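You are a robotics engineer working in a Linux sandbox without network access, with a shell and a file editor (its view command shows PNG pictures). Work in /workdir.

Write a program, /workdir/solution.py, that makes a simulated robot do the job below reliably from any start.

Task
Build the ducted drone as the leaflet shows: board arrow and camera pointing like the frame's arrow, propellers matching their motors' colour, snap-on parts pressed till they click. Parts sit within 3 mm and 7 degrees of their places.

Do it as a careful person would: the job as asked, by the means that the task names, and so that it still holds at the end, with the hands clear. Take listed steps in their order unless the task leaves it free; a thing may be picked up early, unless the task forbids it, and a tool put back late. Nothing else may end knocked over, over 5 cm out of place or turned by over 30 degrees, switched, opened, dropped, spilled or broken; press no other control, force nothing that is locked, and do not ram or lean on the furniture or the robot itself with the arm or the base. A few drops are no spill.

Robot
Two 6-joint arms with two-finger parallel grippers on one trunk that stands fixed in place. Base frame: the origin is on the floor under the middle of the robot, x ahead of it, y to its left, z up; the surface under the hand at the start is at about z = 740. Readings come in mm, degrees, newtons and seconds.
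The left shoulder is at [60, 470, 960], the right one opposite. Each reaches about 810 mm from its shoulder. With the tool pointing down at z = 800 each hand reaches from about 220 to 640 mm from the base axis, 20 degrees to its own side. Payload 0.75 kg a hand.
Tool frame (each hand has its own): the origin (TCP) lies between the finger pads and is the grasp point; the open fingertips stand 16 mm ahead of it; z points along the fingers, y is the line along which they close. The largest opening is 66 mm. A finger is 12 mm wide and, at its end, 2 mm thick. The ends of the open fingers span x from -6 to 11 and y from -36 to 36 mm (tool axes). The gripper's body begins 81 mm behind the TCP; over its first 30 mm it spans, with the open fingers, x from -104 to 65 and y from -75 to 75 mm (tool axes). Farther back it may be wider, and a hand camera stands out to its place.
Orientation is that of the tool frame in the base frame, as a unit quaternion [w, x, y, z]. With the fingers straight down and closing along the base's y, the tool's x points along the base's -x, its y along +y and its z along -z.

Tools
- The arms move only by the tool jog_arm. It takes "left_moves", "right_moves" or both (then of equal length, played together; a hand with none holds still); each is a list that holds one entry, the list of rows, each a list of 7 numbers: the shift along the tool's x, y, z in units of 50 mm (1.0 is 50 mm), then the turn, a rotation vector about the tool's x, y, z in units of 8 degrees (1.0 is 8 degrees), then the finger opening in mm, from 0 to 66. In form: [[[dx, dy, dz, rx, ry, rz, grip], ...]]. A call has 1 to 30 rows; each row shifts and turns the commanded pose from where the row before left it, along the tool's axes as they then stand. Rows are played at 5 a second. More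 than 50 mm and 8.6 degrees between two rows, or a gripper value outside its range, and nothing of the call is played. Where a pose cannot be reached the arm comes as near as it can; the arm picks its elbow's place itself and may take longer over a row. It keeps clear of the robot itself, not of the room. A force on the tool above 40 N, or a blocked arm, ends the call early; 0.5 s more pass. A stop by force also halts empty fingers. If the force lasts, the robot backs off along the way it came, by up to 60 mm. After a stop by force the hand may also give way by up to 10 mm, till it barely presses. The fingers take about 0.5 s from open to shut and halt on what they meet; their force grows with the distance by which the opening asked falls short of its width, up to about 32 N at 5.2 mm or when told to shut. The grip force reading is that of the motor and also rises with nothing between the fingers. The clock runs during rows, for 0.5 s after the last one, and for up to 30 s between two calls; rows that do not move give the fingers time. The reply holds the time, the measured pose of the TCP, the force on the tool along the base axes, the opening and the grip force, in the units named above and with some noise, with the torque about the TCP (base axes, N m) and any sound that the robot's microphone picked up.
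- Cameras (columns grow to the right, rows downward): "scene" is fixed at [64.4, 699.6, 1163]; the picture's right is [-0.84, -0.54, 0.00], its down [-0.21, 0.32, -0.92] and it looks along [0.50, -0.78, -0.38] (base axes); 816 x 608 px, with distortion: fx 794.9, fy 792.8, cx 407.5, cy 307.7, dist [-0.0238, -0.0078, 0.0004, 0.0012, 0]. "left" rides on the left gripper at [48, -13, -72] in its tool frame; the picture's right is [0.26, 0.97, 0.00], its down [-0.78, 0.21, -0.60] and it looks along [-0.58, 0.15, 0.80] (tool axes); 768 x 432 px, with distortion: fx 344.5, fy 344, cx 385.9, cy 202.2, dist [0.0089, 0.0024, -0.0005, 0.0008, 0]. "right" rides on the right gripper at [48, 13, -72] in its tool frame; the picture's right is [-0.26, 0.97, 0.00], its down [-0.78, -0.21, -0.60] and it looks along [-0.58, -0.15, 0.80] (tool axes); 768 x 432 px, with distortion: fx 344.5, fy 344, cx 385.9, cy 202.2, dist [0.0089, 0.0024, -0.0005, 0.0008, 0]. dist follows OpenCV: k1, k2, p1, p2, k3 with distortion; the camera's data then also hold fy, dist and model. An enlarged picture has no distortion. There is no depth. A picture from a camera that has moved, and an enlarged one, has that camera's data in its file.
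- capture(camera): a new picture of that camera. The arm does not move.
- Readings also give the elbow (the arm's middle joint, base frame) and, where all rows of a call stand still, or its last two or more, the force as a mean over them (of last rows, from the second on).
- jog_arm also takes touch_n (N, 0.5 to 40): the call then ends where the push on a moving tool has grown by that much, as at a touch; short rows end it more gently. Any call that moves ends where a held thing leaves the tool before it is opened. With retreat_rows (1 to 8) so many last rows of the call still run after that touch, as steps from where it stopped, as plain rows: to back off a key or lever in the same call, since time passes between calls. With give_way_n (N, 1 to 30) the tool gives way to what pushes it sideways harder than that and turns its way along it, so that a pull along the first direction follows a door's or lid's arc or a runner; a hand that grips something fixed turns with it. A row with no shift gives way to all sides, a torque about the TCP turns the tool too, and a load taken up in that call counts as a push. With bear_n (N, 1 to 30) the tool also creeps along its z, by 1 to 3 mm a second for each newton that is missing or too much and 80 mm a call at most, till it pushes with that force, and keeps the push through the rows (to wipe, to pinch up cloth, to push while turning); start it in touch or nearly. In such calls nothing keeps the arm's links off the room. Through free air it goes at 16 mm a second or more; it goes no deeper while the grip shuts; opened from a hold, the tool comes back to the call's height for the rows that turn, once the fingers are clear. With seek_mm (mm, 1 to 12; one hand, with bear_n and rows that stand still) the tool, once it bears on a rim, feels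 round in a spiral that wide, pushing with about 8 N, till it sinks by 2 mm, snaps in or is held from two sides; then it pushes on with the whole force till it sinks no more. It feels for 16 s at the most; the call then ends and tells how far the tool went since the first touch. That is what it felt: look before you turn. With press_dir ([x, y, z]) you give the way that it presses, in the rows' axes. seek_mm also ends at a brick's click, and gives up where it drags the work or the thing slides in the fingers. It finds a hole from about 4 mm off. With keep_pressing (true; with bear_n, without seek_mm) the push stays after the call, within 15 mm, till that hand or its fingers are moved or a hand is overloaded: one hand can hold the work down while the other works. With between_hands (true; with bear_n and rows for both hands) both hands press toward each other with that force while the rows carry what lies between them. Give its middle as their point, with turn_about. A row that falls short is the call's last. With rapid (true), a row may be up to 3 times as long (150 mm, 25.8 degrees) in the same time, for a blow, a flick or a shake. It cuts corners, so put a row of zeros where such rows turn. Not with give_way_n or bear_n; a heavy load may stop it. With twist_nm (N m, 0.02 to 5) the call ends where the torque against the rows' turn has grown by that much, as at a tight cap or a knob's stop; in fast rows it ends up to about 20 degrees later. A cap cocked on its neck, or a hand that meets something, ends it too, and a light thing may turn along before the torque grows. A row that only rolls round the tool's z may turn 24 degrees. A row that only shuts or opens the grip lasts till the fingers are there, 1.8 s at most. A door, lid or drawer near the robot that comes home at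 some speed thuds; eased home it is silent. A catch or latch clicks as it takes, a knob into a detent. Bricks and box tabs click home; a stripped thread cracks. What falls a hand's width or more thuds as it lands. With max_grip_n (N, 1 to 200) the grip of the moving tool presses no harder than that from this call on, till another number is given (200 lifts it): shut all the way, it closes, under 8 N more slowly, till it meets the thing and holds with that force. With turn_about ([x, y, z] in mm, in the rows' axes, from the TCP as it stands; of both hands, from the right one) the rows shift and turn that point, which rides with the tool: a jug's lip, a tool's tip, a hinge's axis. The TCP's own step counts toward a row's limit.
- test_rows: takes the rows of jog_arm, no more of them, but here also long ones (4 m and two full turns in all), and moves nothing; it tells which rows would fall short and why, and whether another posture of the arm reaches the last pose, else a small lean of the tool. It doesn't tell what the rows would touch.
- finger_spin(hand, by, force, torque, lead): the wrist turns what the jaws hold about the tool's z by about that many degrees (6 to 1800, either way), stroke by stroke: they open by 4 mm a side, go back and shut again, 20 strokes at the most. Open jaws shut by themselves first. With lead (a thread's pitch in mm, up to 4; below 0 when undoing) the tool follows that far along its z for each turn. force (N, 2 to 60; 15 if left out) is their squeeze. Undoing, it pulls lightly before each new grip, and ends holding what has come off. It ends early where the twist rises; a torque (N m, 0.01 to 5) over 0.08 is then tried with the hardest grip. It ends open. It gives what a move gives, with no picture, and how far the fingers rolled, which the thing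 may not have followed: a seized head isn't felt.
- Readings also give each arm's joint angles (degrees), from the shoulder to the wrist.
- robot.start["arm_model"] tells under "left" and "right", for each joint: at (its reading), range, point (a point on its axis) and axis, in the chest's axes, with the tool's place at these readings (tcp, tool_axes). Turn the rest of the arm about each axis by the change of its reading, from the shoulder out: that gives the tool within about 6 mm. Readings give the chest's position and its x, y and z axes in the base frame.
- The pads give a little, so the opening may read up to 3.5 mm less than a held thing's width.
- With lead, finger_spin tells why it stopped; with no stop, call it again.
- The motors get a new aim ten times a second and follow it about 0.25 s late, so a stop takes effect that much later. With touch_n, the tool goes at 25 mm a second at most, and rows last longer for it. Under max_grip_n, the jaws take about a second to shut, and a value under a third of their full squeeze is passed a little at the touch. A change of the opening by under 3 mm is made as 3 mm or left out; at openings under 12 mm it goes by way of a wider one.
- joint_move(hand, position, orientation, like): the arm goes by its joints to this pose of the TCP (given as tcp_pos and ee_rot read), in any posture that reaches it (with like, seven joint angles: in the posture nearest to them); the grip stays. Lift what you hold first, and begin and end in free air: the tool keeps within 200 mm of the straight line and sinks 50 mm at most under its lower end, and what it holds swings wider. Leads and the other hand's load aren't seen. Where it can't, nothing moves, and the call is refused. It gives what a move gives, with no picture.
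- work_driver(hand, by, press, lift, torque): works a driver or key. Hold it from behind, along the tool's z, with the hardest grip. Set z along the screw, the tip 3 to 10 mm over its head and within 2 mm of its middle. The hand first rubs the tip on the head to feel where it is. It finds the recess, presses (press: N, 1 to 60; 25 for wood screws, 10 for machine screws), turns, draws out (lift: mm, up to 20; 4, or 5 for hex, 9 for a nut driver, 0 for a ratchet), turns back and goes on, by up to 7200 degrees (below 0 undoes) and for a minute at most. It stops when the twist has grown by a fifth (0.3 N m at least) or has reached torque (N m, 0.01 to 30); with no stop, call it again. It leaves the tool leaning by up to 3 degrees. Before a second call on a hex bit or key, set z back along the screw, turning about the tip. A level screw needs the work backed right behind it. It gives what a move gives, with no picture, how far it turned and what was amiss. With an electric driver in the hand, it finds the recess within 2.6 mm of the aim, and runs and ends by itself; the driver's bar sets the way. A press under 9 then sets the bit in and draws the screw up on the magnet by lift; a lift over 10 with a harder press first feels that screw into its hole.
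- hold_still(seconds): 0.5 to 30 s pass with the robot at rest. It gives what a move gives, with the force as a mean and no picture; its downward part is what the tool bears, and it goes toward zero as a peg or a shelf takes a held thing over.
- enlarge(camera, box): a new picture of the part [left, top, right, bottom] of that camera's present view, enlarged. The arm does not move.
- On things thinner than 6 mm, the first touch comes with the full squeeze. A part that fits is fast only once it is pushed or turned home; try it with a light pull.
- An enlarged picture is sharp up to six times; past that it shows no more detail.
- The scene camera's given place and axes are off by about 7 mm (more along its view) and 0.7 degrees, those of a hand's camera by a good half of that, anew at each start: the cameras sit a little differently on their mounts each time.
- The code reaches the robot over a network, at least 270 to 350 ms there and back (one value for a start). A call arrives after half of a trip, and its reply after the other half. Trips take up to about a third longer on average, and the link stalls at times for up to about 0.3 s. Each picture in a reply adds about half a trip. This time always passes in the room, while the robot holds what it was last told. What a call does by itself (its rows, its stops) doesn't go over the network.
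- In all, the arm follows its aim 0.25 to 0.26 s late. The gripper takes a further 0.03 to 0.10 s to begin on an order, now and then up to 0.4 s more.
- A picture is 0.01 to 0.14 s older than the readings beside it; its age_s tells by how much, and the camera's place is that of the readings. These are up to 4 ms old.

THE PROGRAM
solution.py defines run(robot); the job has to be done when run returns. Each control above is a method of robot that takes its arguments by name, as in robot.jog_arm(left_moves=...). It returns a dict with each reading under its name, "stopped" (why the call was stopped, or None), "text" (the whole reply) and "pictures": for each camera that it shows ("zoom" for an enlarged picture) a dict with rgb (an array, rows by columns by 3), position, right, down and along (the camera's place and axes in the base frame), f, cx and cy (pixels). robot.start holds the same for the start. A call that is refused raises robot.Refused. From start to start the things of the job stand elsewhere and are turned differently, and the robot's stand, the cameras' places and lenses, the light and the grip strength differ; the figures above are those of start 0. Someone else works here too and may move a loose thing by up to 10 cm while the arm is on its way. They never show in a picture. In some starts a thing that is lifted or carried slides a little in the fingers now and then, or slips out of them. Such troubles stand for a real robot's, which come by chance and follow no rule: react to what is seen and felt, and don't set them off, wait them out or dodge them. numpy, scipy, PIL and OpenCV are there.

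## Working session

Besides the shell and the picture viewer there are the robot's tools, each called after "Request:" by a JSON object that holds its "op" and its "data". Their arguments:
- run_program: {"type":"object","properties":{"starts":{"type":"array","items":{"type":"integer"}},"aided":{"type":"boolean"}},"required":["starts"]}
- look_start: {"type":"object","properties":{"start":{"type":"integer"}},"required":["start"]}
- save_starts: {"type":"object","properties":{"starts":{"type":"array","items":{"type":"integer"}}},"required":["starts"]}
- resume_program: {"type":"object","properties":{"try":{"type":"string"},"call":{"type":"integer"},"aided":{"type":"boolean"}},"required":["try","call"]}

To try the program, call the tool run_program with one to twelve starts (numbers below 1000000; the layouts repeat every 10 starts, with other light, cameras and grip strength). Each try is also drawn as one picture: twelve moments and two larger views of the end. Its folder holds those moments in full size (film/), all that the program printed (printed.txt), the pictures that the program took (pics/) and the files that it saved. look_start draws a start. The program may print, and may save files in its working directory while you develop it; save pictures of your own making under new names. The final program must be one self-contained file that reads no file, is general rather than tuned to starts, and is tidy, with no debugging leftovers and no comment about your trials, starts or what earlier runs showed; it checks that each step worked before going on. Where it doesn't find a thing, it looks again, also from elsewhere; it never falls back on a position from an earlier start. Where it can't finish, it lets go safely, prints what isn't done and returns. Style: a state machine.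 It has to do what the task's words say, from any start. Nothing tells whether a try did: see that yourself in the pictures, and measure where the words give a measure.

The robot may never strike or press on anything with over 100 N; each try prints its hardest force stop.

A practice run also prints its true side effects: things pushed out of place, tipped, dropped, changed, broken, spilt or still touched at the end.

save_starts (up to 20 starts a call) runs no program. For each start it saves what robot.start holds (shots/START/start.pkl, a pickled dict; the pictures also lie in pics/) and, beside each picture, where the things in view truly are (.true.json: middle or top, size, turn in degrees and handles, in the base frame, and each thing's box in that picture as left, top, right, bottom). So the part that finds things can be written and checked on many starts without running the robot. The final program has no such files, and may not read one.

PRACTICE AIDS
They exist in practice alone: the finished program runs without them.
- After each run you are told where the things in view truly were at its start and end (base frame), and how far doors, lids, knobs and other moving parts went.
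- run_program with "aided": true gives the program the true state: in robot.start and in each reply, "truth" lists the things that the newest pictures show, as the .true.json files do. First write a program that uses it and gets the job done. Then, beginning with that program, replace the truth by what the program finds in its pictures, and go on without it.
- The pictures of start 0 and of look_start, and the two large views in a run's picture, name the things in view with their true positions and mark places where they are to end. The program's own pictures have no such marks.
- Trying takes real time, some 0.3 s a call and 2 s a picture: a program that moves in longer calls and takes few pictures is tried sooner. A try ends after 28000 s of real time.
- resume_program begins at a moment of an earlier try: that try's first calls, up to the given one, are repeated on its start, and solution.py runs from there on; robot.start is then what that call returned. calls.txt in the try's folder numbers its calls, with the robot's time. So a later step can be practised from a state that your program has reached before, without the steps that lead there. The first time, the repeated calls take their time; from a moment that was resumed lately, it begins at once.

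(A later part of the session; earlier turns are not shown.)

```bash
cd /workdir && cat src/i_bench.py src/g_parts.py
```

```text
# ---------------------------------------------------------------- finding and following the parts

CORNER, EXTENT, CELL = np.array([150.0, -650.0]), (360, 560), 2.0  # the top view of the bench, x by y


def cell_places(height):
    x, y = np.meshgrid(*(CORNER[k] + CELL * np.arange(EXTENT[k]) for k in (0, 1)), indexing="ij")
    return np.stack([x, y, np.full(EXTENT, TABLE + height)], -1)


def paint_misfits(view, hidden):
    """For each paint and pixel, how unlikely the one is at the other."""
    colour = tint(view.rgb)
    colour[..., 2] -= np.median(colour[~hidden, 2])
    misfits = []
    for red, blue, red_spread, blue_spread, wall, top, _ in TINTS:
        spreads = np.float32([red_spread + 0.02, blue_spread + 0.02, 0.35])
        misfit = (((colour - np.float32([red, blue, wall + top / 2])) / spreads) ** 2).sum(-1)
        misfits.append(misfit + np.log(spreads.prod()))
    return np.array(misfits)


def ring_response(brightness, clear, radius):
    """How much of a circle round each cell is lined by edges."""
    dx, dy = (cv2.Sobel(brightness, cv2.CV_32F, *order) / 8 * clear for order in ((0, 1), (1, 0)))
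    strength = dx ** 2 + dy ** 2 + 0.015 ** 2
    half = int(radius / CELL) + 4
    x, y = np.mgrid[-half:half + 1, -half:half + 1] * CELL
    ring = np.exp(-((np.hypot(x, y) - radius) / 3) ** 2)
    ring, angle = ring / ring.sum(), 2 * np.arctan2(y, x)
    return (cv2.filter2D((dx ** 2 - dy ** 2) / strength, -1, ring * np.cos(angle))
            + cv2.filter2D(2 * dx * dy / strength, -1, ring * np.sin(angle)))


def hints(view, camera, paints, hidden, part):
    """Points of the camera's frame where the picture hints at a part, the likeliest first."""
    kind = part.kind
    points = carry(inverse(camera), cell_places(kind.paint_height))
    pixels = view.project(points)
    clear = view.contains(pixels) & (points[..., 2] > 60) & (sample(np.float32(hidden), pixels) == 0)
    responses = []
    if kind is DUCT:
        inner = cv2.erode(np.float32(clear), np.ones((3, 3)))
        responses.append(ring_response(sample(tint(view.rgb)[..., 2], pixels), inner, kind.radius - 1) - 0.2)
    if kind is not DUCT or part.fallen:
        painted = sample(np.float32(paints == PAINTS.index(kind.paint)), pixels) * clear
        responses.append(cv2.GaussianBlur(painted, (0, 0), kind.radius * 0.42 / CELL) - (0.04 if part.fallen else 0.14))
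    found = []
    for response in responses:
        peaks = (response >= cv2.dilate(response, np.ones((13, 13)))) & (response > 0) & (norm(points) < 520)
        found += list(points[peaks][np.argsort(-response[peaks])[:kind.count + 5]])
    if not part.fallen or part.last_place is None:
        return found
    origin = carry(inverse(camera), part.last_place)
    if kind.radius > 40 and origin[2] > 60 and view.contains(view.project(origin), 60):
        found = [origin] + [point for point in found if norm(point - origin) > 20]
    return sorted(found, key=lambda point: norm(point - origin))


def distinct(kind, fits):
    """Some fits, given as (quality, pose), with the best first and without those that are much like a better one."""
    kept = []
    for quality, T in sorted(fits, key=lambda fit: -fit[0]):
        if quality > 0 and not any(kind.alike(T, other) for _, other in kept):
            kept.append((quality, T))
    return kept


def picture_noise(view, T, size):
    """What a fitted pose errs by however sharp the fit is, most of all in the distance that its size tells."""
    along = np.r_[T[:3, 3] * (0.003 + 0.6 * T[2, 3] / (view.f * size)), 0, 0, 0]
    return spread(0.06, 0.15) + np.outer(along, along)


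class Bench:
    """The hands, the parts that they have found, and those that they have yet to find."""

    def __init__(self, robot):
        self.belief, self.parts = Belief(), []
        self.lost = [Part(kind, self.belief) for kind in KINDS for _ in range(kind.count)]
        self.left, self.right = (Hand(robot, side, self.belief) for side in ("left", "right"))
        self.squeeze = 0  # by so many mm the fingers may push other parts aside, where there is no other way

    def lose(self, part, fallen=False):
        if part in self.parts:
            T = part.pose()
            part.last_place = np.r_[T[:2, 3], TABLE + part.kind.paint_height]
            part.oriented, part.fallen = not part.kind.lookalikes, fallen
            part.stand(T)
            self.parts.remove(part)
            self.lost.append(part)

    def find(self, part):
        self.lost.remove(part)
        self.parts.append(part)

    def held_by(self, holder):
        return [part for part in self.parts if part.holder is holder]

    def load(self, hand):
        return [member for part in self.held_by(hand) for member in self.group(part)[0]]

    def group(self, part, without=None):
        """A part with what it holds, and their shapes in its axes."""
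        riders = [other for other in self.held_by(part) if other is not without]
        return [part] + riders, [(part.kind.shape, np.eye(4))] + [(other.kind.shape, other.local()) for other in riders]

    def bodies(self, hand, point, reach, without=()):
        """The known parts within reach of a point, in the frame of a hand's camera."""
        world = inverse(hand.camera())
        return [(part.kind.shape, world @ part.pose()) for part in self.parts
                if part not in without and norm(part.place() - point) < reach]

    def scenery(self, hand, subjects):
        """All that may hide the subjects from a hand's camera."""
        return hand.fingers_in_view() + self.bodies(hand, subjects[0].place(), 200, subjects)

    def track(self, hand, view, part, span=0.0, turns=(np.zeros(3),), without=None, least=SEEN):
        """Fit a part and what it holds to a picture and learn from that. True if it was seen.

        With a span, it is first looked for that many mm round its place, in these turns about its holder's axes.
        """
        def in_camera():
            return inverse(hand.camera()) @ part.pose()

        group, members = self.group(part, without)
        others, up, anchor = self.scenery(hand, group), hand.camera()[2, :3], part.anchor
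        anchors, guesses = [nudged(anchor, np.r_[0, 0, 0, swing]) for swing in turns], []
        for part.anchor in anchors:
            guesses.append(in_camera())
        depth = guesses[0][2, 3]
        starts = [(0, 0, guesses[0])] if not span else scan(view, members, guesses, others, up, span)[:3]
        best, quality = None, least
        for _, number, start in starts if depth > 40 else []:
            part.anchor = anchors[number]
            guess, slope, before = self.belief.predict(in_camera)
            before = before + picture_noise(view, guess, part.kind.size)
            fit = Fit(view, members, guess, before, others, up, (int(np.clip(3 * view.f / depth, 8, 24)), 7, 4), start)
            step = gap(fit.pose, guess)
            if fit.quality > quality and fit.count >= 40 and step @ np.linalg.solve(before, step) < 40:
                anchor, quality, best = part.anchor, fit.quality, (slope, step, before, fit.covariance)
        part.anchor = anchor
        if best:
            self.belief.absorb(*best)
            if part.holder is None and not part.standing:
                self.settle(part)
        return best is not None

    def beneath(self, part):
        """The relief of the other parts that a part may rest on."""
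        free = self.load(self.left) + self.load(self.right) + self.group(part)[0]
        return Relief(clouds(other for other in self.parts if other not in free), 6)

    def settle(self, part):
        """A tumbled part does not reach into the table, and touches it unless it lies on another."""
        cloud = carry(part.pose(), part.kind.cloud)
        lowest, height = pose(part.kind.cloud[cloud[:, 2].argmin()]), TABLE + part.kind.feet
        if cloud[:, 2].min() < height or self.beneath(part).clearance(cloud) > 4:
            self.belief.pin_height(lambda: part.pose() @ lowest, height, 0.4)

    def uncertainty(self, hand, part):
        """By about how many mm a part may be off from where a hand expects it."""
        _, _, covariance = self.belief.predict(lambda: inverse(hand.camera()) @ part.pose())
        return np.sqrt(np.linalg.eigvalsh(covariance[:3, :3])[-1])

    def observe(self, hand, part, without=None, wide=False):
        """Take a picture of a part and track it; where that fails, allow for its having been pushed or slid."""
        points = part.kind.shape.points
        if not wide and self.track(hand, hand.picture(carry(part.pose(), points)), part, without=without, least=SURE):
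            return True
        angles = np.array([0, -10, 10, -20, 20, -30, 30, -40, 40]) * DEG
        if part.holder is hand:
            span, turns = 8, np.r_[np.outer(angles, SIDEWAYS), np.outer(angles[1:], part.local()[:3, 2])]
        else:
            span, turns = min(16 + 2 * self.uncertainty(hand, part), 45), np.outer(angles, UP)
        part.doubt(span / 2, 8)
        return self.track(hand, hand.picture(carry(part.pose(), points), border=span + 4), part, span, turns, without)

    def mispainted(self, hand, view, part, poses):
        """For some poses of a part: how many square mm of a picture do not show the paints that they then should."""
        pixels = np.mgrid[0:view.width:3, 0:view.height:3].reshape(2, -1).T
        misfits = paint_misfits(view, np.zeros(view.rgb.shape[:2], bool))[:, pixels[:, 1], pixels[:, 0]]
        misfits = np.minimum(misfits - misfits.min(0), 8) / 8
        world, (group, members) = inverse(hand.camera()), self.group(part)
        others = hand.fingers_in_view() + self.bodies(hand, poses[0][:3, 3], 200, group)
        paints = [cast(view, [(shape, world @ T @ M) for shape, M in members] + others, pixels)[2] for T in poses]
        return np.take_along_axis(misfits, np.array(paints), 0).sum(1) * (3 * (world @ poses[0])[2, 3] / view.f) ** 2

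    def orient(self, hand, part):
        """Of the turns in which a part has much the same outline, take the one whose paints are clearly seen."""
        view = hand.picture(carry(part.pose(), part.kind.shape.points))
        turns = [level(0, 0, 0, angle * DEG) for angle in (0, *part.kind.lookalikes)]
        areas = self.mispainted(hand, view, part, [part.pose() @ swing for swing in turns])
        best, second = np.argsort(areas)[:2]
        if best:
            part.anchor = part.anchor @ turns[best]
            part.doubt(2, 4)
        part.oriented = areas[second] - areas[best] > 12

    def unexplained(self, hand, view):
        """The paints of a picture apart from those of the known parts, and where the hand and its load hide it."""
        hidden, world = np.zeros(view.rgb.shape[:2], np.uint8), inverse(hand.camera())
        for shape, T in hand.fingers_in_view() + [(part.kind.shape, world @ part.pose()) for part in self.load(hand)]:
            hull = cv2.convexHull(np.clip(view.project(carry(T, shape.points)), -3e4, 3e4).astype(np.int32))
            cv2.fillConvexPoly(hidden, hull, 1)
        hidden = cv2.dilate(hidden, np.ones((9, 9))) > 0
        paints = np.where(hidden, GROUND, paint_misfits(view, hidden)[:PAINTS.index("gold")].argmin(0))
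        rows, columns = np.mgrid[0:view.height:2, 0:view.width:2]
        known = hand.fingers_in_view() + self.bodies(hand, hand.camera()[:3, 3], 520)
        expected = cast(view, known, np.c_[columns.ravel(), rows.ravel()])[2].reshape(rows.shape)
        expected = np.where(expected == PAINTS.index("gloss"), PAINTS.index("black"), expected)
        for paint in np.unique(expected):
            mask = cv2.resize(cv2.dilate(np.uint8(expected == paint), np.ones((3, 3))), paints.shape[::-1])
            paints[(paints == paint) & (mask > 0)] = GROUND
        return paints, hidden

    def discover(self, hand):
        """Look for the missing parts in a hand's present view. Gives a fallen one's possible poses, if any are seen."""
        for part in self.held_by(None):
            seen = carry(inverse(hand.camera()), part.place())
            if hand.lens.contains(hand.lens.project(seen), 20) and 60 < seen[2] and self.uncertainty(hand, part) > 6:
                self.observe(hand, part, wide=True)
        view = hand.picture()
        paints, hidden = self.unexplained(hand, view)
        missing = {part.kind: part for part in sorted(self.lost, key=lambda part: part.fallen)}
        points = {kind: hints(view, hand.camera(), paints, hidden, part) for kind, part in missing.items()}
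        standing = [(kind, point) for kind in missing if not missing[kind].fallen for point in points[kind]]
        for kind, point in sorted(standing, key=lambda hint: norm(hint[1])):
            part = next((part for part in self.lost if part.kind is kind), None)
            if part and self.examine(hand, view, part, point):
                self.find(part)
        for kind, part in missing.items():
            suspects = self.suspect(hand, part, points[kind]) if part.fallen else None
            if suspects:
                return part, suspects
        return None

    def taken(self, part, T):
        """Whether another part of the same kind is known to stand where a part would be at a pose."""
        return any(norm(other.place() - T[:3, 3]) < (1.2 * part.kind.radius if part.kind is DUCT else 16)
                   for other in self.parts if other.kind is part.kind)

    def examine(self, hand, view, part, point):
        """Try a standing part where a ray of the picture hints at one. True if a closer look agrees."""
        camera, kind = hand.camera(), part.kind
        part.stand(pose(on_level(camera, point, TABLE + kind.paint_height)))
        if self.taken(part, part.pose()):
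            return False
        world, yaws = inverse(camera), kind.yaws(9)
        guesses = [world @ kind.standing(*part.place()[:2], yaw) for yaw in yaws]
        group, members = self.group(part)
        results = scan(view, members, guesses, self.scenery(hand, group), world[:3, 2], 6 + 0.3 * kind.radius)
        if not results or results[0][0] < 0.25:
            return False
        part.stand(pose(on_level(camera, results[0][2][:3, 3], TABLE + kind.feet)))
        if self.taken(part, part.pose()):
            return False
        close = hand.picture(carry(part.pose(), kind.shape.points), border=14)
        return self.track(hand, close, part, 10, yaws[:, None] * UP) and not self.taken(part, part.pose())

    def suspect(self, hand, part, points):
        """The poses in which a fallen part might lie at some hints, as (quality, pose) with the best first."""
        fits = []
        for point in points[:4]:
            fits = distinct(part.kind, fits + self.poses_at(hand, part, point))
            if fits and fits[0][0] > SURE:
                break
        if not fits or fits[0][0] < 0.34:
            return []
        return [(quality, T) for quality, T in fits if quality > 0.28 and norm(T[:3, 3] - fits[0][1][:3, 3]) < 70][:6]

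    def poses_at(self, hand, part, point):
< truncated lines 273-294 >
...aw in kind.yaws(6)], span, 1.4, 3)
        poses = [placed(rotation, lift) for rotation in kind.attitudes() for lift in ((6, 28) if crowded else (0,))]
        fits += tried(poses, span, 6.5 / np.sqrt(kind.size), 24)
        for _ in range(3):
            fits = distinct(kind, fits)
            if fits and 0.15 < fits[0][0] < 0.7:
                fits += [fit for _, T in fits[:3] for fit in tried([varied(T) for _ in range(40)], 9, 1.4, 3)]
        return distinct(kind, fits)

    def try_pose(self, hand, view, part, T, doubt, span=0.0):
        """Fit a part to a picture and learn nothing. Gives a quality, 0 where it cannot rest, and the pose."""
        camera, (group, members) = hand.camera(), self.group(part)
        guess, up = inverse(camera) @ T, camera[2, :3]
        others = hand.fingers_in_view() + self.bodies(hand, T[:3, 3], 150, group)
        start = (scan(view, members, [guess], others, up, span) if span else []) or [(0, 0, guess)]
        reach = int(np.clip(4 * view.f / max(guess[2, 3], 40), 8, 28))
        fit = Fit(view, members, guess, doubt, others, up, (reach, reach // 2 + 2, 7, 4), start[0][2])
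        T = camera @ fit.pose
        cloud = carry(T, part.kind.cloud)
        rests = cloud[:, 2].min() > TABLE - 8 and self.beneath(part).clearance(cloud, 0) < 7 + part.kind.feet
        doubled = any(part.kind.alike(T, other.pose(), 12) for other in self.parts if other.kind is part.kind)
        if not fit.quality or not rests or doubled:
            return 0.0, T
        length = fit.outline.clarity.sum() * 3 * guess[2, 3] / view.f
        in_view = view.contains(view.project(carry(fit.pose, part.kind.cloud[::20]))).mean()
        return fit.quality * length / (length + 0.6 * part.kind.size) * min(in_view / 0.7, 1), T

    def confirm(self, hand, part, suspects):
        """Look at a fallen part's possible poses from another side, and take the best if that fits here too."""
        kind = part.kind
        view = hand.picture(np.concatenate([carry(T, kind.shape.points) for _, T in suspects[:3]]), border=14)
        trials = [(first, *self.try_pose(hand, view, part, T, spread(6, 6), 12)) for first, T in suspects]
        areas = self.mispainted(hand, view, part, [T for _, _, T in trials])
        merits = [first + second for first, second, _ in trials] - np.minimum((areas - areas.min()) / 500, 0.2)
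        first, second, T = trials[np.argmax(merits)]
        if second < 0.33 or first + second < 0.76:
            return
        if lean_of(T) < 5 * DEG and abs(T[2, 3] - TABLE - kind.feet) < 3:
            part.stand(T)
        else:
            part.attach(None, T, spread(10, 6))
        if self.track(hand, view, part):
            self.find(part)


def on_level(camera, point, z):
    """Where a camera's ray through a point of its own frame meets a height."""
    ray = camera[:3, :3] @ point
    return camera[:3, 3] + ray * (z - camera[2, 3]) / min(ray[2], -1e-6)
# ---------------------------------------------------------------- the parts and how to hold them

FINGERTIPS = np.array([3.65, 0.0, 16.0])  # the middle of the fingers' ends in the tool's axes
TIP_HALF_WIDTH = 5.0
LEANS = (0, 8, 15, 22, 28, 33, 38, 42)  # degrees


class Grip:
    """The tool's pose in a part's axes, and the part's pose in the tool once the fingers have shut."""

    def __init__(self, tool, width, opening, cost, fitting=False, held=None):
        self.tool, self.width, self.opening, self.cost, self.fitting = tool, width, opening, cost, fitting
        self.held = inverse(tool) if held is None else held


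def pinches(height, width, yaws, cost=0.0, fitting=False, leans=LEANS, room=12):
    """Grips across a part's middle with the fingers' lowest corner at a height, upright or leaning either way."""
    grips = []
    for yaw in yaws:
        for lean in sorted({sign * lean for lean in leans for sign in (-1, 1)}):
            side = 1 if lean >= 0 else -1
            corner = FINGERTIPS + (side * TIP_HALF_WIDTH, 0, 0)
            place = pose((-side * TIP_HALF_WIDTH * max(0, 1 - abs(lean) / 35), 0, height),
                         turn(-SIDEWAYS * lean * DEG) @ DOWN)
            tool = level(0, 0, 0, yaw * DEG) @ place @ pose(-corner)
            grips.append(Grip(tool, width, width + room, cost, fitting and lean == 0))
    return grips


def wall_grips():
    """Grips of a duct's wall from above. Leaning fingers tip the duct up about that wall as they shut."""
    grips = []
    for yaw in range(0, 360, 15):
        for side in (-1, 1):
            wall = level(0, 0, 0, yaw * DEG) @ pose((0, -side * 41.8, 19), DOWN)
            behind = pose(6 * UP - FINGERTIPS)
            for lean in LEANS[:6]:
                tool = wall @ pose(rotation=turn((-side * lean * DEG, 0, 0))) @ behind
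                grips.append(Grip(tool, 1.6, 20, 2 + (lean / 15) ** 2, held=inverse(wall @ behind)))
    return grips


def all_round(site, width, depths, cost=6.0, room=12):
    """Grips along the y axis of a pose on a part, from every side, with the fingertips so far past its origin."""
    return [Grip(site @ pose(rotation=turn(SIDEWAYS * pitch * DEG)) @ flip @ pose(depth * UP - FINGERTIPS),
                 width, min(width + room, OPEN), cost - 0.2 * depth)
            for pitch in np.arange(0, 360, 7.5) for flip in (np.eye(4), FLIP) for depth in depths]


def sites(x, y, z, yaws):
    """Poses at a point of a part that is turned through some angles, each with a level y axis."""
    return [level(0, 0, 0, yaw * DEG) @ pose((x, y, z)) for yaw in yaws]


def upright_site(x, z):
    return pose((x, 0, z), aligning(SIDEWAYS, UP))


def frame_grips():
    grips = pinches(-1.2, 47.5, (0, 180)) + pinches(4.8, 37.7, (90, 270), cost=1)
    for (x, y), _ in MOTORS:
        grips += all_round(level(x, y, 16, np.arctan2(y, x) + np.pi / 2), 17.2, (3,), cost=12)
    return grips


def board_grips():
    grips = pinches(3.2, 16.2, (0, 180), fitting=True) + all_round(pose((0, 0, 8)), 16.2, (1, 3))
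    return grips + [grip for site in sites(0, 0, 1, (0, 90)) for grip in all_round(site, 34, (2, 5), cost=7)]


def canopy_grips():
    grips = pinches(11, 43, (0, 180), fitting=True, room=16) + all_round(pose((0, 0, 13)), 43, (-6, 0, 4))
    return grips + all_round(level(5.8, 0, 12.7, np.pi / 2), 54.3, (0, 3), cost=8)


def duct_grips():
    grips = pinches(2.2, 27.1, (0, 90, 180, 270), fitting=True, leans=(0,), room=10) + wall_grips()
    walls = sites(0, 41.8, 20, range(0, 360, 20)) + sites(0, 41.8, 6, range(0, 360, 30))
    return grips + [grip for site in walls for grip in all_round(site, 3, (0, 4), room=16)]


def propeller_grips():
    grips = pinches(5.7, 12.9, (90, 270), fitting=True) + pinches(5.7, 12.9, (72, 108, 252, 288), cost=0.7)
    grips += pinches(7.9, 12.9, range(0, 360, 15), cost=4, leans=LEANS[2:])
    grips += [grip for site in sites(0, 0, 10, range(0, 180, 15)) for grip in all_round(site, 12.9, (0, 2))]
    grips += [grip for site in sites(0, 0, 5, (60, 90, 120)) for grip in all_round(site, 12.9, (1, 3), cost=7)]
    blades = [level(0, side * y, 4.2, np.pi / 2) for y in (15, 22, 28, 34) for side in (-1, 1)]
    grips += [grip for site in blades for grip in all_round(site, 11.3, (2, 3.5), cost=11, room=8)]
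    return grips + all_round(upright_site(0, 8), 16, (2,), cost=9)


def battery_grips():
    grips = pinches(7.5, 18.5, (0, 180), fitting=True) + all_round(level(0, 0, 9, np.pi / 2), 57.7, (0, 3))
    for x in (0, -18, 18):
        for site in (pose((x, 0, 9)), upright_site(x, 9)):
            grips += all_round(site, 18.3, (-2, 2), cost=6 + abs(x) / 9)
    return grips


def antenna_grips():
    grips = pinches(32.5, 16, range(0, 360, 15), fitting=True, room=18)
    for z, width, cost in ((38, 16, 6), (6, 14, 8)):
        for site in sites(0, 0, z, range(0, 180, 15)):
            grips += all_round(site, width, (1.5, 3.5), cost, room=14)
    return grips + all_round(upright_site(0, 22.8), 45.5, (2,), cost=12)


class Kind:
    """A sort of part. It looks the same every period degrees and shows its paint at about paint_height.

    Let go with a lean of up to steady degrees, it comes to stand.
    """

    def __init__(self, name, shape, count, period, paint, paint_height, grips, steady, feet=0.0, lookalikes=()):
        self.name, self.shape, self.count, self.period = name, shape, count, period * DEG
        self.paint, self.paint_height, self.grips, self.steady = paint, paint_height, grips, steady * DEG
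        self.feet, self.lookalikes, self.cloud = feet, lookalikes, shape.cloud(1.5)
        self.radius, self.top = norm(shape.points[:, :2]).max(), shape.points[:, 2].max()
        self.size, self.middle = max(self.radius, self.top / 2), UP * self.top / 2

    def standing(self, x, y, yaw):
        return level(x, y, TABLE + self.feet, yaw)

    def resting(self, x, y, rotation):
        """Its pose where it touches the table in an attitude."""
        return pose((x, y, TABLE + self.feet - (self.shape.points @ rotation[2]).min()), rotation)

    def alike(self, A, B, within=4.0):
        """Whether two poses of it come to much the same."""
        step = inverse(A) @ B
        swing = abs(wrap(yaw_of(step), self.period)) if self.period and self is not DUCT else 0
        return norm(carry(step, self.middle) - self.middle) < within and max(lean_of(step), swing) < 15 * DEG

    def yaws(self, stride):
        """Turns about its own axis that move its rim by about stride mm from one to the next."""
        count = round(self.period / min(30 * DEG, stride / self.radius))
        return np.linspace(0, self.period, max(1, count), endpoint=False)

    def attitudes(self):
        """Rotations in which it might lie after a fall. The wide frame cannot tip far."""
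        leans = [0, 15] if self.radius > 80 else np.linspace(0, 180, 9 if self.period else 13)
        most = 2 * max(len(leans) - 2, 7)
        return [turn(UP * bearing) @ turn(SIDEWAYS * lean * DEG) @ turn(UP * (yaw - bearing))
                for lean in leans for yaw in self.yaws(14)
                for bearing in np.linspace(0, 2 * np.pi, max(1, round(most * np.sin(lean * DEG))), endpoint=False)]


FRAME = Kind("frame", frame_shape(), 1, 360, "black", 5, frame_grips(), 30, feet=3.0, lookalikes=(90, 180, 270))
BOARD = Kind("flight board", board_shape(), 1, 360, "blue", 5, board_grips(), 35, lookalikes=(90, 180, 270))
CANOPY = Kind("canopy", canopy_shape(), 1, 360, "yellow", 18, canopy_grips(), 28, lookalikes=(180,))
DUCT = Kind("duct", duct_shape(), 4, 90, "white", 24, duct_grips(), 40)
PROPELLERS = {colour: Kind(colour + " propeller", propeller_shape(colour), 2, 180, colour, 5, propeller_grips(), 15)
              for colour in ("orange", "green")}
BATTERY = Kind("battery", battery_shape(), 1, 180, "black", 12, battery_grips(), 22)
ANTENNA = Kind("antenna", antenna_shape(), 1, 0, "red", 39, antenna_grips(), 0)
KINDS = [FRAME, DUCT, BOARD, CANOPY, BATTERY, *PROPELLERS.values(), ANTENNA]


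class Seat:
    """A place on the frame. Its part is free above engage mm, and is held with the tool turned by tool_yaw."""

    def __init__(self, step, kind, x, y, z, engage, tool_yaw=180):
        self.step, self.kind, self.place = step, kind, pose((x, y, z))
        self.engage, self.tool_yaw = engage, tool_yaw * DEG
        self.grips = [grip for grip in kind.grips if grip.fitting and abs(self.swing(grip.tool)[1]) < 0.01]
        self.part, self.clicked, self.presses = None, False, 0

    def swing(self, tool):
        """For a tool's pose in the part's axes: the turn of the part on its seat, and what that leaves of tool_yaw."""
        wanted = wrap(self.tool_yaw - yaw_of(tool @ pose(rotation=DOWN)))
        rest = wrap(wanted, self.kind.period) if self.kind.period else 0.0
        return wanted - rest, rest

    def pose_held(self, held):
        """This place, in the one of its like turns that suits the hand for a part that sits so in it."""
        return self.place @ level(0, 0, 0, self.swing(inverse(held))[0])

    def pose_for(self, T):
        """This place, in the one of its like turns that is nearest to a pose on the frame."""
        period = self.kind.period
        return self.place @ level(0, 0, 0, yaw_of(T) - wrap(yaw_of(T), period) if period else yaw_of(T))

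    def miss(self, T):
        """How far a pose on the frame is from this place: sideways and upward in mm, and turned in degrees."""
        step = gap(T, self.pose_for(T))
        return norm(step[:2]), step[2], norm(step[3:]) / DEG

    def holds(self, T):
        """Whether a pose on the frame counts as this place. After a click, the picture need not agree as closely."""
        return max(self.miss(T) / np.array([2.2, 2.2, 5])) < (2 if self.clicked else 1)

    def take(self, part, frame):
        yaw = yaw_of(inverse(frame.pose()) @ part.pose())
        self.part = part
        part.attach(frame, self.place @ level(0, 0, 0, yaw), spread(0.1, 0.3))


def leaflet():
    """The seats in the order of the leaflet's steps."""
    return [Seat(2, BOARD, 0, 0, 10, 6.5), Seat(3, CANOPY, 0, 0, 4, 8),
            *[Seat(4, DUCT, x, y, 4, 17) for (x, y), _ in MOTORS],
            *[Seat(5, PROPELLERS[colour], x, y, 21, 8, 90) for (x, y), colour in MOTORS],
            Seat(6, BATTERY, 0, 0, 28, 5), Seat(7, ANTENNA, -49, 0, 4, 9.5)]


class Part:
    """A part whose pose is believed relative to its holder: the table (None), a hand or the frame."""

    def __init__(self, kind, belief):
        self.kind, self.belief, self.holder, self.anchor, self.standing = kind, belief, None, np.eye(4), False
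        self.oriented, self.last_place, self.fallen, self.failed_grips = not kind.lookalikes, None, False, []

    def attach(self, holder, anchor, covariance):
        self.holder, self.anchor, self.standing = holder, anchor, False
        self.belief.reset(self, covariance)

    def stand(self, T, shift=25, angle=10):
        """Put the part upright on the table under a pose, with this much doubt about its place and turn."""
        self.attach(None, self.kind.standing(T[0, 3], T[1, 3], yaw_of(T)),
                    spread((shift, shift, 0.3), (0.15, 0.15, angle)))
        self.standing = True

    def doubt(self, shift, angle):
        """Allow for the part's having moved by about so many mm and degrees, in the ways that it can."""
        if self.standing:
            self.belief.loosen(self, spread((shift, shift, 0), (0, 0, angle)))
        elif isinstance(self.holder, Arm):
            self.belief.loosen(self, spread((shift, shift / 8, shift), (angle / 3, angle, angle / 3)))
        else:
            self.belief.loosen(self, spread((shift, shift, shift / 2), (angle / 2, angle / 2, angle)))

    def local(self):
        return nudged(self.anchor, self.belief[self])

    def pose(self):
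        return self.local() if self.holder is None else self.holder.pose() @ self.local()

    def place(self):
        return self.pose()[:3, 3]

    def middle(self):
        return carry(self.pose(), self.kind.middle)
```

```bash
cd /workdir && cat src/f_arm.py src/j_plan.py src/h_hand.py
```

```text
# ---------------------------------------------------------------- the arms

DOWN = np.diag([-1.0, 1.0, -1.0])
SIDEWAYS = np.array([0.0, 1.0, 0.0])
OPEN = 66.0
JOINTS = [0, 1, 3, 4, 5, 6]  # the entries of a reading that belong to real joints
COMFORT = np.array([(-100, 100), (-30, 69.5), (22, 150), (-80, 80), (12, 120), (-172, 172)])  # degrees
STIFFNESS = np.array([100, 265, 227, 20, 37, 20]) * 1e3  # N mm per radian


def reported_pose(reply, side):
    w, x, y, z = reply[side + "_ee_rot"]
    return pose(reply[side + "_tcp_pos"], Rotation.from_quat([x, y, z, w]).as_matrix())


class Arm:
    """One arm in terms of its own readings: kinematics, the commanded pose and plain moves."""

    def __init__(self, robot, side):
        self.robot, self.side = robot, side
        start, model = robot.start, robot.start["arm_model"][side]
        chest = pose(start["chest position"], np.transpose(start["chest axes"]))
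        self.shoulder, elbow, wrist = carry(chest, np.array(model["point"])[[1, 3, 5]])
        upper = elbow - self.shoulder
        self.upper, self.fore, self.palm = norm(upper), norm(wrist - elbow), norm(carry(chest, model["tcp"]) - wrist)
        self.crook = np.arctan2(upper[:2] @ unit((wrist - self.shoulder)[:2]), upper[2]) - model["at"][1] * DEG
        self.limits = np.clip(np.array(model["range"])[JOINTS], COMFORT[:, :1], COMFORT[:, 1:]) * DEG
        self.sounds = []
        self.hear(start)
        self.command, self.opening, self.command_known = self.read, OPEN, False

    def listen(self, reply):
        for line in reply.get("text", "").splitlines():
            if line.startswith("heard"):
                self.sounds += [word for word in re.findall("[a-z]+", line) if word in ("snap", "pop")]

    def hear(self, reply):
        self.reply, self.width = reply, reply[self.side + "_grip_width"]
        self.listen(reply)
        self.take_reading(reported_pose(reply, self.side))

    def clicked(self):
        """Whether a part has snapped on since the sounds were last cleared, and not popped off again."""
        return self.sounds[-1:] == ["snap"]

    def take_reading(self, T):
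        self.read, self.joints = T, self.solve(T)

    def forward(self, q):
        waist = turn(UP * q[0])
        forearm = waist @ turn(SIDEWAYS * (q[1] + q[2]))
        R = forearm @ turn(UP * q[3]) @ turn(SIDEWAYS * q[4]) @ turn(UP * q[5])
        elbow = self.shoulder + self.upper * waist @ turn(SIDEWAYS * (q[1] + self.crook))[:, 2]
        return pose(elbow + self.fore * forearm[:, 2] + self.palm * R[:, 2], R)

    def solve(self, T):
        """The joint angles for a pose, elbow up. Out of reach, the arm is straight."""
        span = T[:3, 3] - self.palm * T[:3, 2] - self.shoulder
        length = np.clip(norm(span), 50, self.upper + self.fore - 0.1)
        slope = np.arctan2(norm(span[:2]), span[2])
        upper = slope - np.arccos((self.upper ** 2 + length ** 2 - self.fore ** 2) / (2 * self.upper * length))
        fore = slope + np.arccos((self.fore ** 2 + length ** 2 - self.upper ** 2) / (2 * self.fore * length))
        waist = np.arctan2(span[1], span[0])
        R = (turn(UP * waist) @ turn(SIDEWAYS * fore)).T @ T[:3, :3]
        return np.array([waist, upper - self.crook, fore - upper + self.crook,
                         np.arctan2(R[1, 2], R[0, 2]), lean_of(R), np.arctan2(R[2, 1], -R[2, 0])])

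    def comfortable(self, q, margin=0.0):
        slack = np.array([3, 2, 6, 5, 3, 6]) * DEG * margin
        return bool((q > self.limits[:, 0] + slack).all() and (q < self.limits[:, 1] - slack).all())

    def bearing(self, point):
        return np.arctan2(point[1] - self.shoulder[1], point[0] - self.shoulder[0])

    def distance(self, point):
        return norm(point[..., :2] - self.shoulder[:2])

    def posed(self, point, roll=0.0, lean=(0, 0, 0)):
        """The tool at a point, pointing down but for a lean. At roll 0 its camera is on the shoulder's side."""
        return pose(point, turn(lean) @ turn(UP * (self.bearing(point) - roll)) @ DOWN)

    def attitude(self, T):
        """The roll and the lean of a pose."""
        lean = aligning(-UP, T[:3, 2])
        return wrap(self.bearing(T[:3, 3]) - yaw_of(lean.T @ T[:3, :3] @ DOWN)), turn_vector(lean)

    def route(self, start, end, stride):
        """Poses from start to end, rolling the way round that the wrist allows."""
        first, last = (np.hstack([T[:3, 3], *self.attitude(T)]) for T in (start, end))
        change = last - first
        swing = abs(change[3]) + norm(change[4:]) + abs(self.bearing(last) - self.bearing(first))
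        count = int(max(norm(change[:3]) / stride, swing / (7.5 * DEG))) + 1
        return [self.posed(s[:3], s[3], s[4:]) for s in first + np.outer(np.arange(1, count + 1) / count, change)]

    @staticmethod
    def leads(q):
        """By how much each joint's command must differ from it before it starts to move back, and on."""
        back = np.array([-0.1, -1.0, -0.55, -0.15, -0.2, -0.15]) * DEG
        on = np.array([0.1, -0.15, -0.3, 0.15, 0.0, 0.15]) * DEG
        back[1], on[1] = back[1] - 0.022 * max(q[1], 0), on[1] - 0.01 * max(q[1], 0)
        return back, on

    def command_for(self, T, heading):
        """The command under which the readings come to T after a climb (1) or a descent (-1), or rest there (0)."""
        q = self.solve(T)
        back, on = self.leads(q)
        lead = (back + on) / 2
        lead[1] += heading * (back[1] - on[1]) / 2
        return self.forward(q + lead)

    def play(self, poses, rest=0, **options):
        """Send the command through these poses. Gives the reason if the call was stopped."""
        path = [self.command]
        for T in poses:
            last, step = path[-1], gap(T, path[-1])
            count = int(max(norm(step[:3]) / 45, norm(step[3:]) / (8 * DEG))) + 1
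            path += [nudged(last, step * (k + 1) / count) for k in range(count)]
        path = path[1:] + path[-1:] * rest
        for first in range(0, len(path), 30):
            rows = []
            for T in path[first:first + 30]:
                step = inverse(self.command) @ T
                rows.append(np.r_[step[:3, 3] / 50, turn_vector(step[:3, :3]) / (8 * DEG), self.opening].tolist())
                self.command = T
            self.hear(self.robot.jog_arm(**{self.side + "_moves": [rows]}, **options))
            if self.reply["stopped"] or "out of reach" in self.reply["text"]:
                self.command, self.command_known = self.read, False
                return self.reply["stopped"] or "out of reach"
        return None

    def slope(self, probe):
        """How a pose that rides on the tool moves with each joint."""
        here = self.forward(self.joints) @ probe
        return np.transpose([gap(self.forward(self.joints + step) @ probe, here) for step in np.eye(6) * 1e-5]) / 1e-5

    def bear(self, force, probe):
        """Push straight down on what the tool rests on with so many newtons more."""
        q = self.solve(self.command) - self.slope(probe)[2] * force / STIFFNESS
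        return self.play(self.route(self.command, self.forward(q), 4), rest=2)

    def climb(self, shift, stride=10):
        """Take up the shoulder's slack, then move the tool by a shift."""
        poses = [self.read] + self.route(self.read, shifted(self.read, shift), stride)
        poses = [self.command_for(T, 1) for T in poses]
        return self.play(self.route(self.command, poses[0], 20) + poses[1:])

    def anchor(self, T):
        """Go to a pose near by through the joints, after which the command is known again."""
        x, y, z, w = Rotation.from_matrix(T[:3, :3]).as_quat().tolist()
        self.hear(self.robot.joint_move(hand=self.side, position=T[:3, 3].tolist(), orientation=[w, x, y, z]))
        self.command, self.command_known = T, True

    def grip(self, opening, **options):
        self.opening = float(np.clip(opening, 0, OPEN))
        return self.play([], 4, **options)
# ---------------------------------------------------------------- room, grips and places

ROBOT_FRONT = 205.0  # the robot's own stand ends here
CLUTTER = 22.0  # the gripper's bulk stays this far above the table, whatever may lie there
APPROACH = 42.0  # a grip is looked at, and approached, from this far back along the fingers
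DRONE_RADIUS = 125.0
ROOMY = 5.0  # fingers that pass other things by so much pass them with ease
STEEPEST = 53 * DEG  # the tool leans no farther


class Trouble(Exception):
    """A step did not go as planned."""


def checked(stop):
    if stop:
        raise Trouble(f"the arm was stopped: {stop}")


class Relief:
    """The heights of some things above the table in top view, widened by a margin."""

    def __init__(self, clouds, margin=4.0):
        self.heights = np.full(EXTENT, -50, np.float32)
        for cloud in clouds:
            np.maximum.at(self.heights, self.cells(cloud), cloud[:, 2] - TABLE)
        width = 2 * round(margin / CELL) + 1
        self.heights = cv2.dilate(self.heights, cv2.getStructuringElement(cv2.MORPH_ELLIPSE, (width, width)))

    @staticmethod
    def cells(points):
        index = np.clip(((points[:, :2] - CORNER) / CELL).round().astype(int), 0, np.array(EXTENT) - 1)
        return index[:, 0], index[:, 1]

    def clearance(self, points, floor=-50.0):
        return float((points[:, 2] - TABLE - np.maximum(self.heights[self.cells(points)], floor)).min())


def clouds(parts):
    return [carry(part.pose(), part.kind.cloud) for part in parts]


class Way:
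    """The way down to a goal for a pose that rides on a tool (the probe).

    A joint that has to turn back first loses several mm to friction. So down to the entry height the way slants,
    which keeps every joint sliding in one direction, and the steering only hurries them or holds them back.
    """

    def __init__(self, hand, goal, probe, up=UP, entry=0.0):
        self.hand, self.goal, self.probe, self.up, self.entry = hand, goal, probe, up, entry
        self.sides = turn(UP * hand.bearing(goal[:3, 3])).T[:2]
        outward = self.sides[0] @ up < -0.07 or hand.distance(goal[:3, 3]) > 560
        self.sides *= np.where([outward, self.sides[1] @ up < 0], -1, 1)[:, None]
        self.slant = np.maximum(np.array([0.25 if outward else 0.2, 0.1]) - self.sides @ up, 0) @ self.sides

    def at(self, far):
        return shifted(self.goal, far * self.up + max(far - self.entry, 0) * self.slant)

    def tool(self, far):
        return self.at(far) @ inverse(self.probe)

    def standing(self):
        """How far up the way the probe is, and the level shift that would put it on the way."""
        here = (self.hand.pose() @ self.probe)[:3, 3]
        far = (here[2] - self.goal[2, 3]) / self.up[2]
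        return far, self.at(far)[:3, 3] - here

    def line_up(self, far):
        """Come afresh, from farther up, to a point of the way."""
        hand = self.hand
        command = nudged(hand.command @ self.probe, gap(self.at(far), hand.pose() @ self.probe)) @ inverse(self.probe)
        behind = shifted(command, 18 * UP + np.array([7, 3.5]) @ self.sides)
        checked(hand.play(hand.route(hand.command, behind, 15) + [behind] + hand.route(behind, command, 5), 2))

    def glide(self, height, guided=-np.inf):
        """Go down in even steps to a height, or until something is met. Below the guided height, the parts steer.

        Gives how far up the way the probe has stayed, and how far beside it.
        """
        trail = []
        while True:
            far, aside = self.standing()
            trail.append(far)
            if far < height + 0.7 or len(trail) > 50 or (len(trail) > 4 and trail[-4] - far < 1):
                return far, norm(aside)
            step = (self.at(far - min(2, far - height + 0.3)) - self.at(far))[:3, 3] + 0.5 * aside * (far > guided)
            step -= np.maximum(self.sides @ step - 0.08, 0) @ self.sides
            checked(self.hand.play([shifted(self.hand.command, step)], 1))


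def grasping(hand, place, grip):
    """The way of the fingers to a grip of a part that lies at a place."""
    return Way(hand, place, inverse(grip.tool), -(place @ grip.tool)[:3, 2])


class Room:
    """Answers whether a hand can work on one part among the others."""

    def __init__(self, bench, part):
        group, _ = bench.group(part)
        self.part, self.floor = part, max(CLUTTER, part.kind.top + part.kind.feet) if part.standing else 2.0
        self.own = carry(inverse(part.pose()), np.concatenate(clouds(group)))
        others = clouds(other for other in bench.parts if other not in group)
        self.relief, self.points = Relief(others), np.concatenate([np.zeros((0, 3)), *others])
        self.squeeze = bench.squeeze

    def slack(self, hand, tool, grip, margin=1.0):
        """By how many mm the fingers pass the other parts on their way to this pose; below 0 if they do not."""
        way = Way(hand, tool, np.eye(4), -tool[:3, 2])
        if not all(hand.reaches(T, margin) for T in (tool, way.at(APPROACH), shifted(tool, 60 * UP))):
            return -np.inf
        bulk = np.concatenate([carry(way.at(far), GRIPPER_CLOUD) for far in (0, APPROACH)])
        knuckles = carry(tool, spread_apart(KNUCKLE_CLOUDS, grip.opening))
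        if (bulk[:, 0].min() < ROBOT_FRONT + 5 * margin or self.relief.clearance(bulk, self.floor) < 3 + 3 * margin
                or self.relief.clearance(knuckles, 0) < 2 * margin
                or carry(tool, spread_apart(FINGER_CLOUDS, grip.opening))[:, 2].min() < TABLE + margin):
            return -np.inf
        near = self.points[norm(self.points - tool[:3, 3]) < 90]
        stages = [(0, grip.width), (0, (grip.width + grip.opening) / 2)]
        stages += [(far, grip.opening) for far in (0, 10, 22, 36)]
        return self.squeeze + min(finger_gap(carry(inverse(way.at(far)), near), opening) for far, opening in stages)

    def allows(self, hand, tool, grip, margin=1.0):
        return self.slack(hand, tool, grip, margin) > 1.2 * margin - 0.3

    def suits(self, grip):
        """Whether the fingers get round the part itself and shut on nothing but the place meant."""
        before = carry(inverse(grip.tool), self.own)
        return (finger_gap(carry(grip.held, self.own), grip.width + 2) > 0
                and all(finger_gap(before + far * UP, grip.opening) > 0.7 for far in (0, 8, 16)))

    def cost(self, hand, place, grip):
        """How awkward a grip is: to take, to stand the part up with, and for having failed before."""
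        tool = place @ grip.tool
        if tool_lean(tool) > STEEPEST or not hand.reaches(tool, 1):
            return np.inf
        later = max(tool_lean(inverse(grip.held)) - self.part.kind.steady * (lean_of(place) > 5 * DEG), 0)
        failures = sum(norm(gap(grip.tool, other.tool) * np.repeat([1, 25], 3)) < 12
                       for other in self.part.failed_grips)
        return (grip.cost + (tool_lean(tool) ** 2 + later ** 2) / (21 * DEG) ** 2 + 3 * failures
                + (hand.attitude(tool)[0] / (100 * DEG)) ** 2)

    def grips(self, hand, place, choice=None, least=0.9):
        """The grips of a choice that are open to a hand if the part lies at a place, the best first."""
        choice = choice or self.part.kind.grips
        queue = [(self.cost(hand, place, grip), number, False) for number, grip in enumerate(choice)]
        heapq.heapify(queue)
        while queue and queue[0][0] < np.inf:
            cost, number, measured = heapq.heappop(queue)
            grip = choice[number]
            if measured:
                yield grip
            elif self.suits(grip):
                slack = self.slack(hand, place @ grip.tool, grip)
                if slack > least:
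                    heapq.heappush(queue, (cost + 1.5 * max(ROOMY - slack, 0), number, True))


def free_spots(parts, radius, keep_out=()):
    """Points of the table in front of the robot where a disc touches none of the parts and no (middle, radius)."""
    x, y = np.mgrid[290:561:10, -520:101:10].reshape(2, -1)
    spots = np.c_[x, y].astype(float)
    for middle, size in [(part.place(), part.kind.radius) for part in parts] + list(keep_out):
        spots = spots[norm(spots - middle[:2]) > size + radius]
    return spots
# ---------------------------------------------------------------- the hands

FINGERS = {side: finger_shape(side) for side in (-1, 1)}
KNUCKLES = {side: knuckle_shape(side) for side in (-1, 1)}
FINGER_CLOUDS = {side: FINGERS[side].cloud(3.5) for side in (-1, 1)}
KNUCKLE_CLOUDS = {side: KNUCKLES[side].cloud(9) for side in (-1, 1)}
GRIPPER_CLOUD = gripper_shape().cloud(9)
PLAY = spread(0.25, 0.08)  # what the joints' offsets leave unexplained of the tool's pose


def spread_apart(clouds, opening):
    return np.concatenate([clouds[side] + side * opening / 2 * SIDEWAYS for side in (-1, 1)])


def finger_gap(points, opening):
    """How near points in the tool's axes come to the fingers' ends."""
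    folded = np.c_[points[:, 0], np.abs(points[:, 1]) - opening / 2, points[:, 2]]
    return FINGERS[1].outside(folded[points[:, 2] > -30]).min(initial=99.0)


class Hand(Arm):
    """An arm with its camera. It learns from its pictures where the tool truly is."""

    def __init__(self, robot, side, belief):
        super().__init__(robot, side)
        self.belief, self.gains = belief, np.ones(3)
        self.lens = View(robot.start["pictures"][side])
        self.mount, self.last_seen_from = inverse(self.read) @ self.lens.read, self.read
        belief.reset((self, "joints"), np.diag((np.array([0.8, 0.5, 0.5, 2, 2, 2]) * DEG) ** 2))
        belief.reset((self, "play"), PLAY)
        belief.reset((self, "mount"), spread(4, 0.4))

    def pose(self):
        return nudged(self.forward(self.joints + self.belief[self, "joints"]), self.belief[self, "play"])

    def camera_in_tool(self):
        return nudged(self.mount, self.belief[self, "mount"])

    def camera(self):
        return self.pose() @ self.camera_in_tool()

    def reading_for(self, T):
        """What the readings say when the tool truly stands at T."""
        return self.forward(self.solve(T) - self.belief[self, "joints"])

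    def reaches(self, T, margin=0.0):
        return self.comfortable(self.solve(T) - self.belief[self, "joints"], margin)

    def fingers(self, shapes):
        return [(shapes[side], pose(side * self.width / 2 * SIDEWAYS)) for side in (-1, 1)]

    def fingers_in_view(self):
        tool = inverse(self.camera_in_tool())
        return [(shape, tool @ T) for shape, T in self.fingers(FINGERS) + self.fingers(KNUCKLES)]

    def picture(self, points=None, border=6.0):
        """A picture of everything, or enlarged round some points with a border in mm."""
        size = np.array([self.lens.width, self.lens.height])
        low, high = np.zeros(2), size
        if points is not None:
            seen = carry(inverse(self.camera()), points)
            pixels = np.clip(self.lens.project(seen), 0, size)
            wanted = np.ptp(pixels, axis=0) + 2 * border * self.lens.f / max(seen[:, 2].mean(), 50)
            half = size / 2 * np.clip((wanted / size).max(), 0.22, 1)
            middle = np.clip((pixels.min(0) + pixels.max(0)) / 2, half, size - half)
            low, high = middle - half, middle + half
        reply = self.robot.enlarge(camera=self.side, box=np.r_[low, high].round().astype(int).tolist())
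        self.listen(reply)
        view = View(reply["pictures"]["zoom"], self.gains)
        self.take_reading(view.read @ inverse(self.mount))
        moved = gap(self.read, self.last_seen_from)
        keep = np.exp(-norm(moved[:3]) / 120 - norm(moved[3:]) / (45 * DEG) - 0.02)
        self.belief.loosen((self, "play"), PLAY * (1 - keep ** 2), keep)
        self.last_seen_from = self.read
        return view

    def sight_fingers(self, opening):
        """Take a picture of the fingers at an opening. Gives a function that fits the tool's pose to it."""
        self.grip(opening)
        view, fingers, knuckles = self.picture(), self.fingers(FINGERS), self.fingers(KNUCKLES)
        gains = balance(view.rgb)
        view.rgb *= np.float32(gains)
        self.gains = self.gains * gains
        silhouette = copy.copy(view)
        silhouette.rgb = np.maximum(view.rgb, np.float32(0.5 * np.percentile(view.rgb, 75)))

        def fitted(guess, covariance, start, coarse=()):
            for picture, reaches in [(silhouette, reaches) for reaches in coarse] + [(view, (4,))]:
                hiding = [(shape, start @ T) for shape, T in knuckles]
                fit = Fit(picture, fingers, guess, covariance, hiding, view.read[2, :3], reaches, start)
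                start = fit.pose
            return fit

        return fitted

    def calibrate(self):
        """Find the white balance, and where the camera sits: from the open fingers, checked on the narrowed ones."""
        narrow, wide = self.sight_fingers(20), self.sight_fingers(OPEN)
        guess, slope, before = self.belief.predict(lambda: inverse(self.camera_in_tool()))
        before = before + spread(0.2, 0.12)
        fits = [wide(guess, before, shifted(guess, shift), ((40, 24), (16, 8)))
                for shift in itertools.product((-6, 0, 6), (-6, 0, 6), (-8, 0, 8))]
        qualities = [min(fit.quality, narrow(fit.pose, spread(0.15, 0.05), fit.pose).quality) for fit in fits]
        best = fits[np.argmax(qualities)]
        if max(qualities) > SURE:
            self.belief.absorb(slope, gap(best.pose, guess), before, best.covariance)
        return max(qualities) > SURE
```

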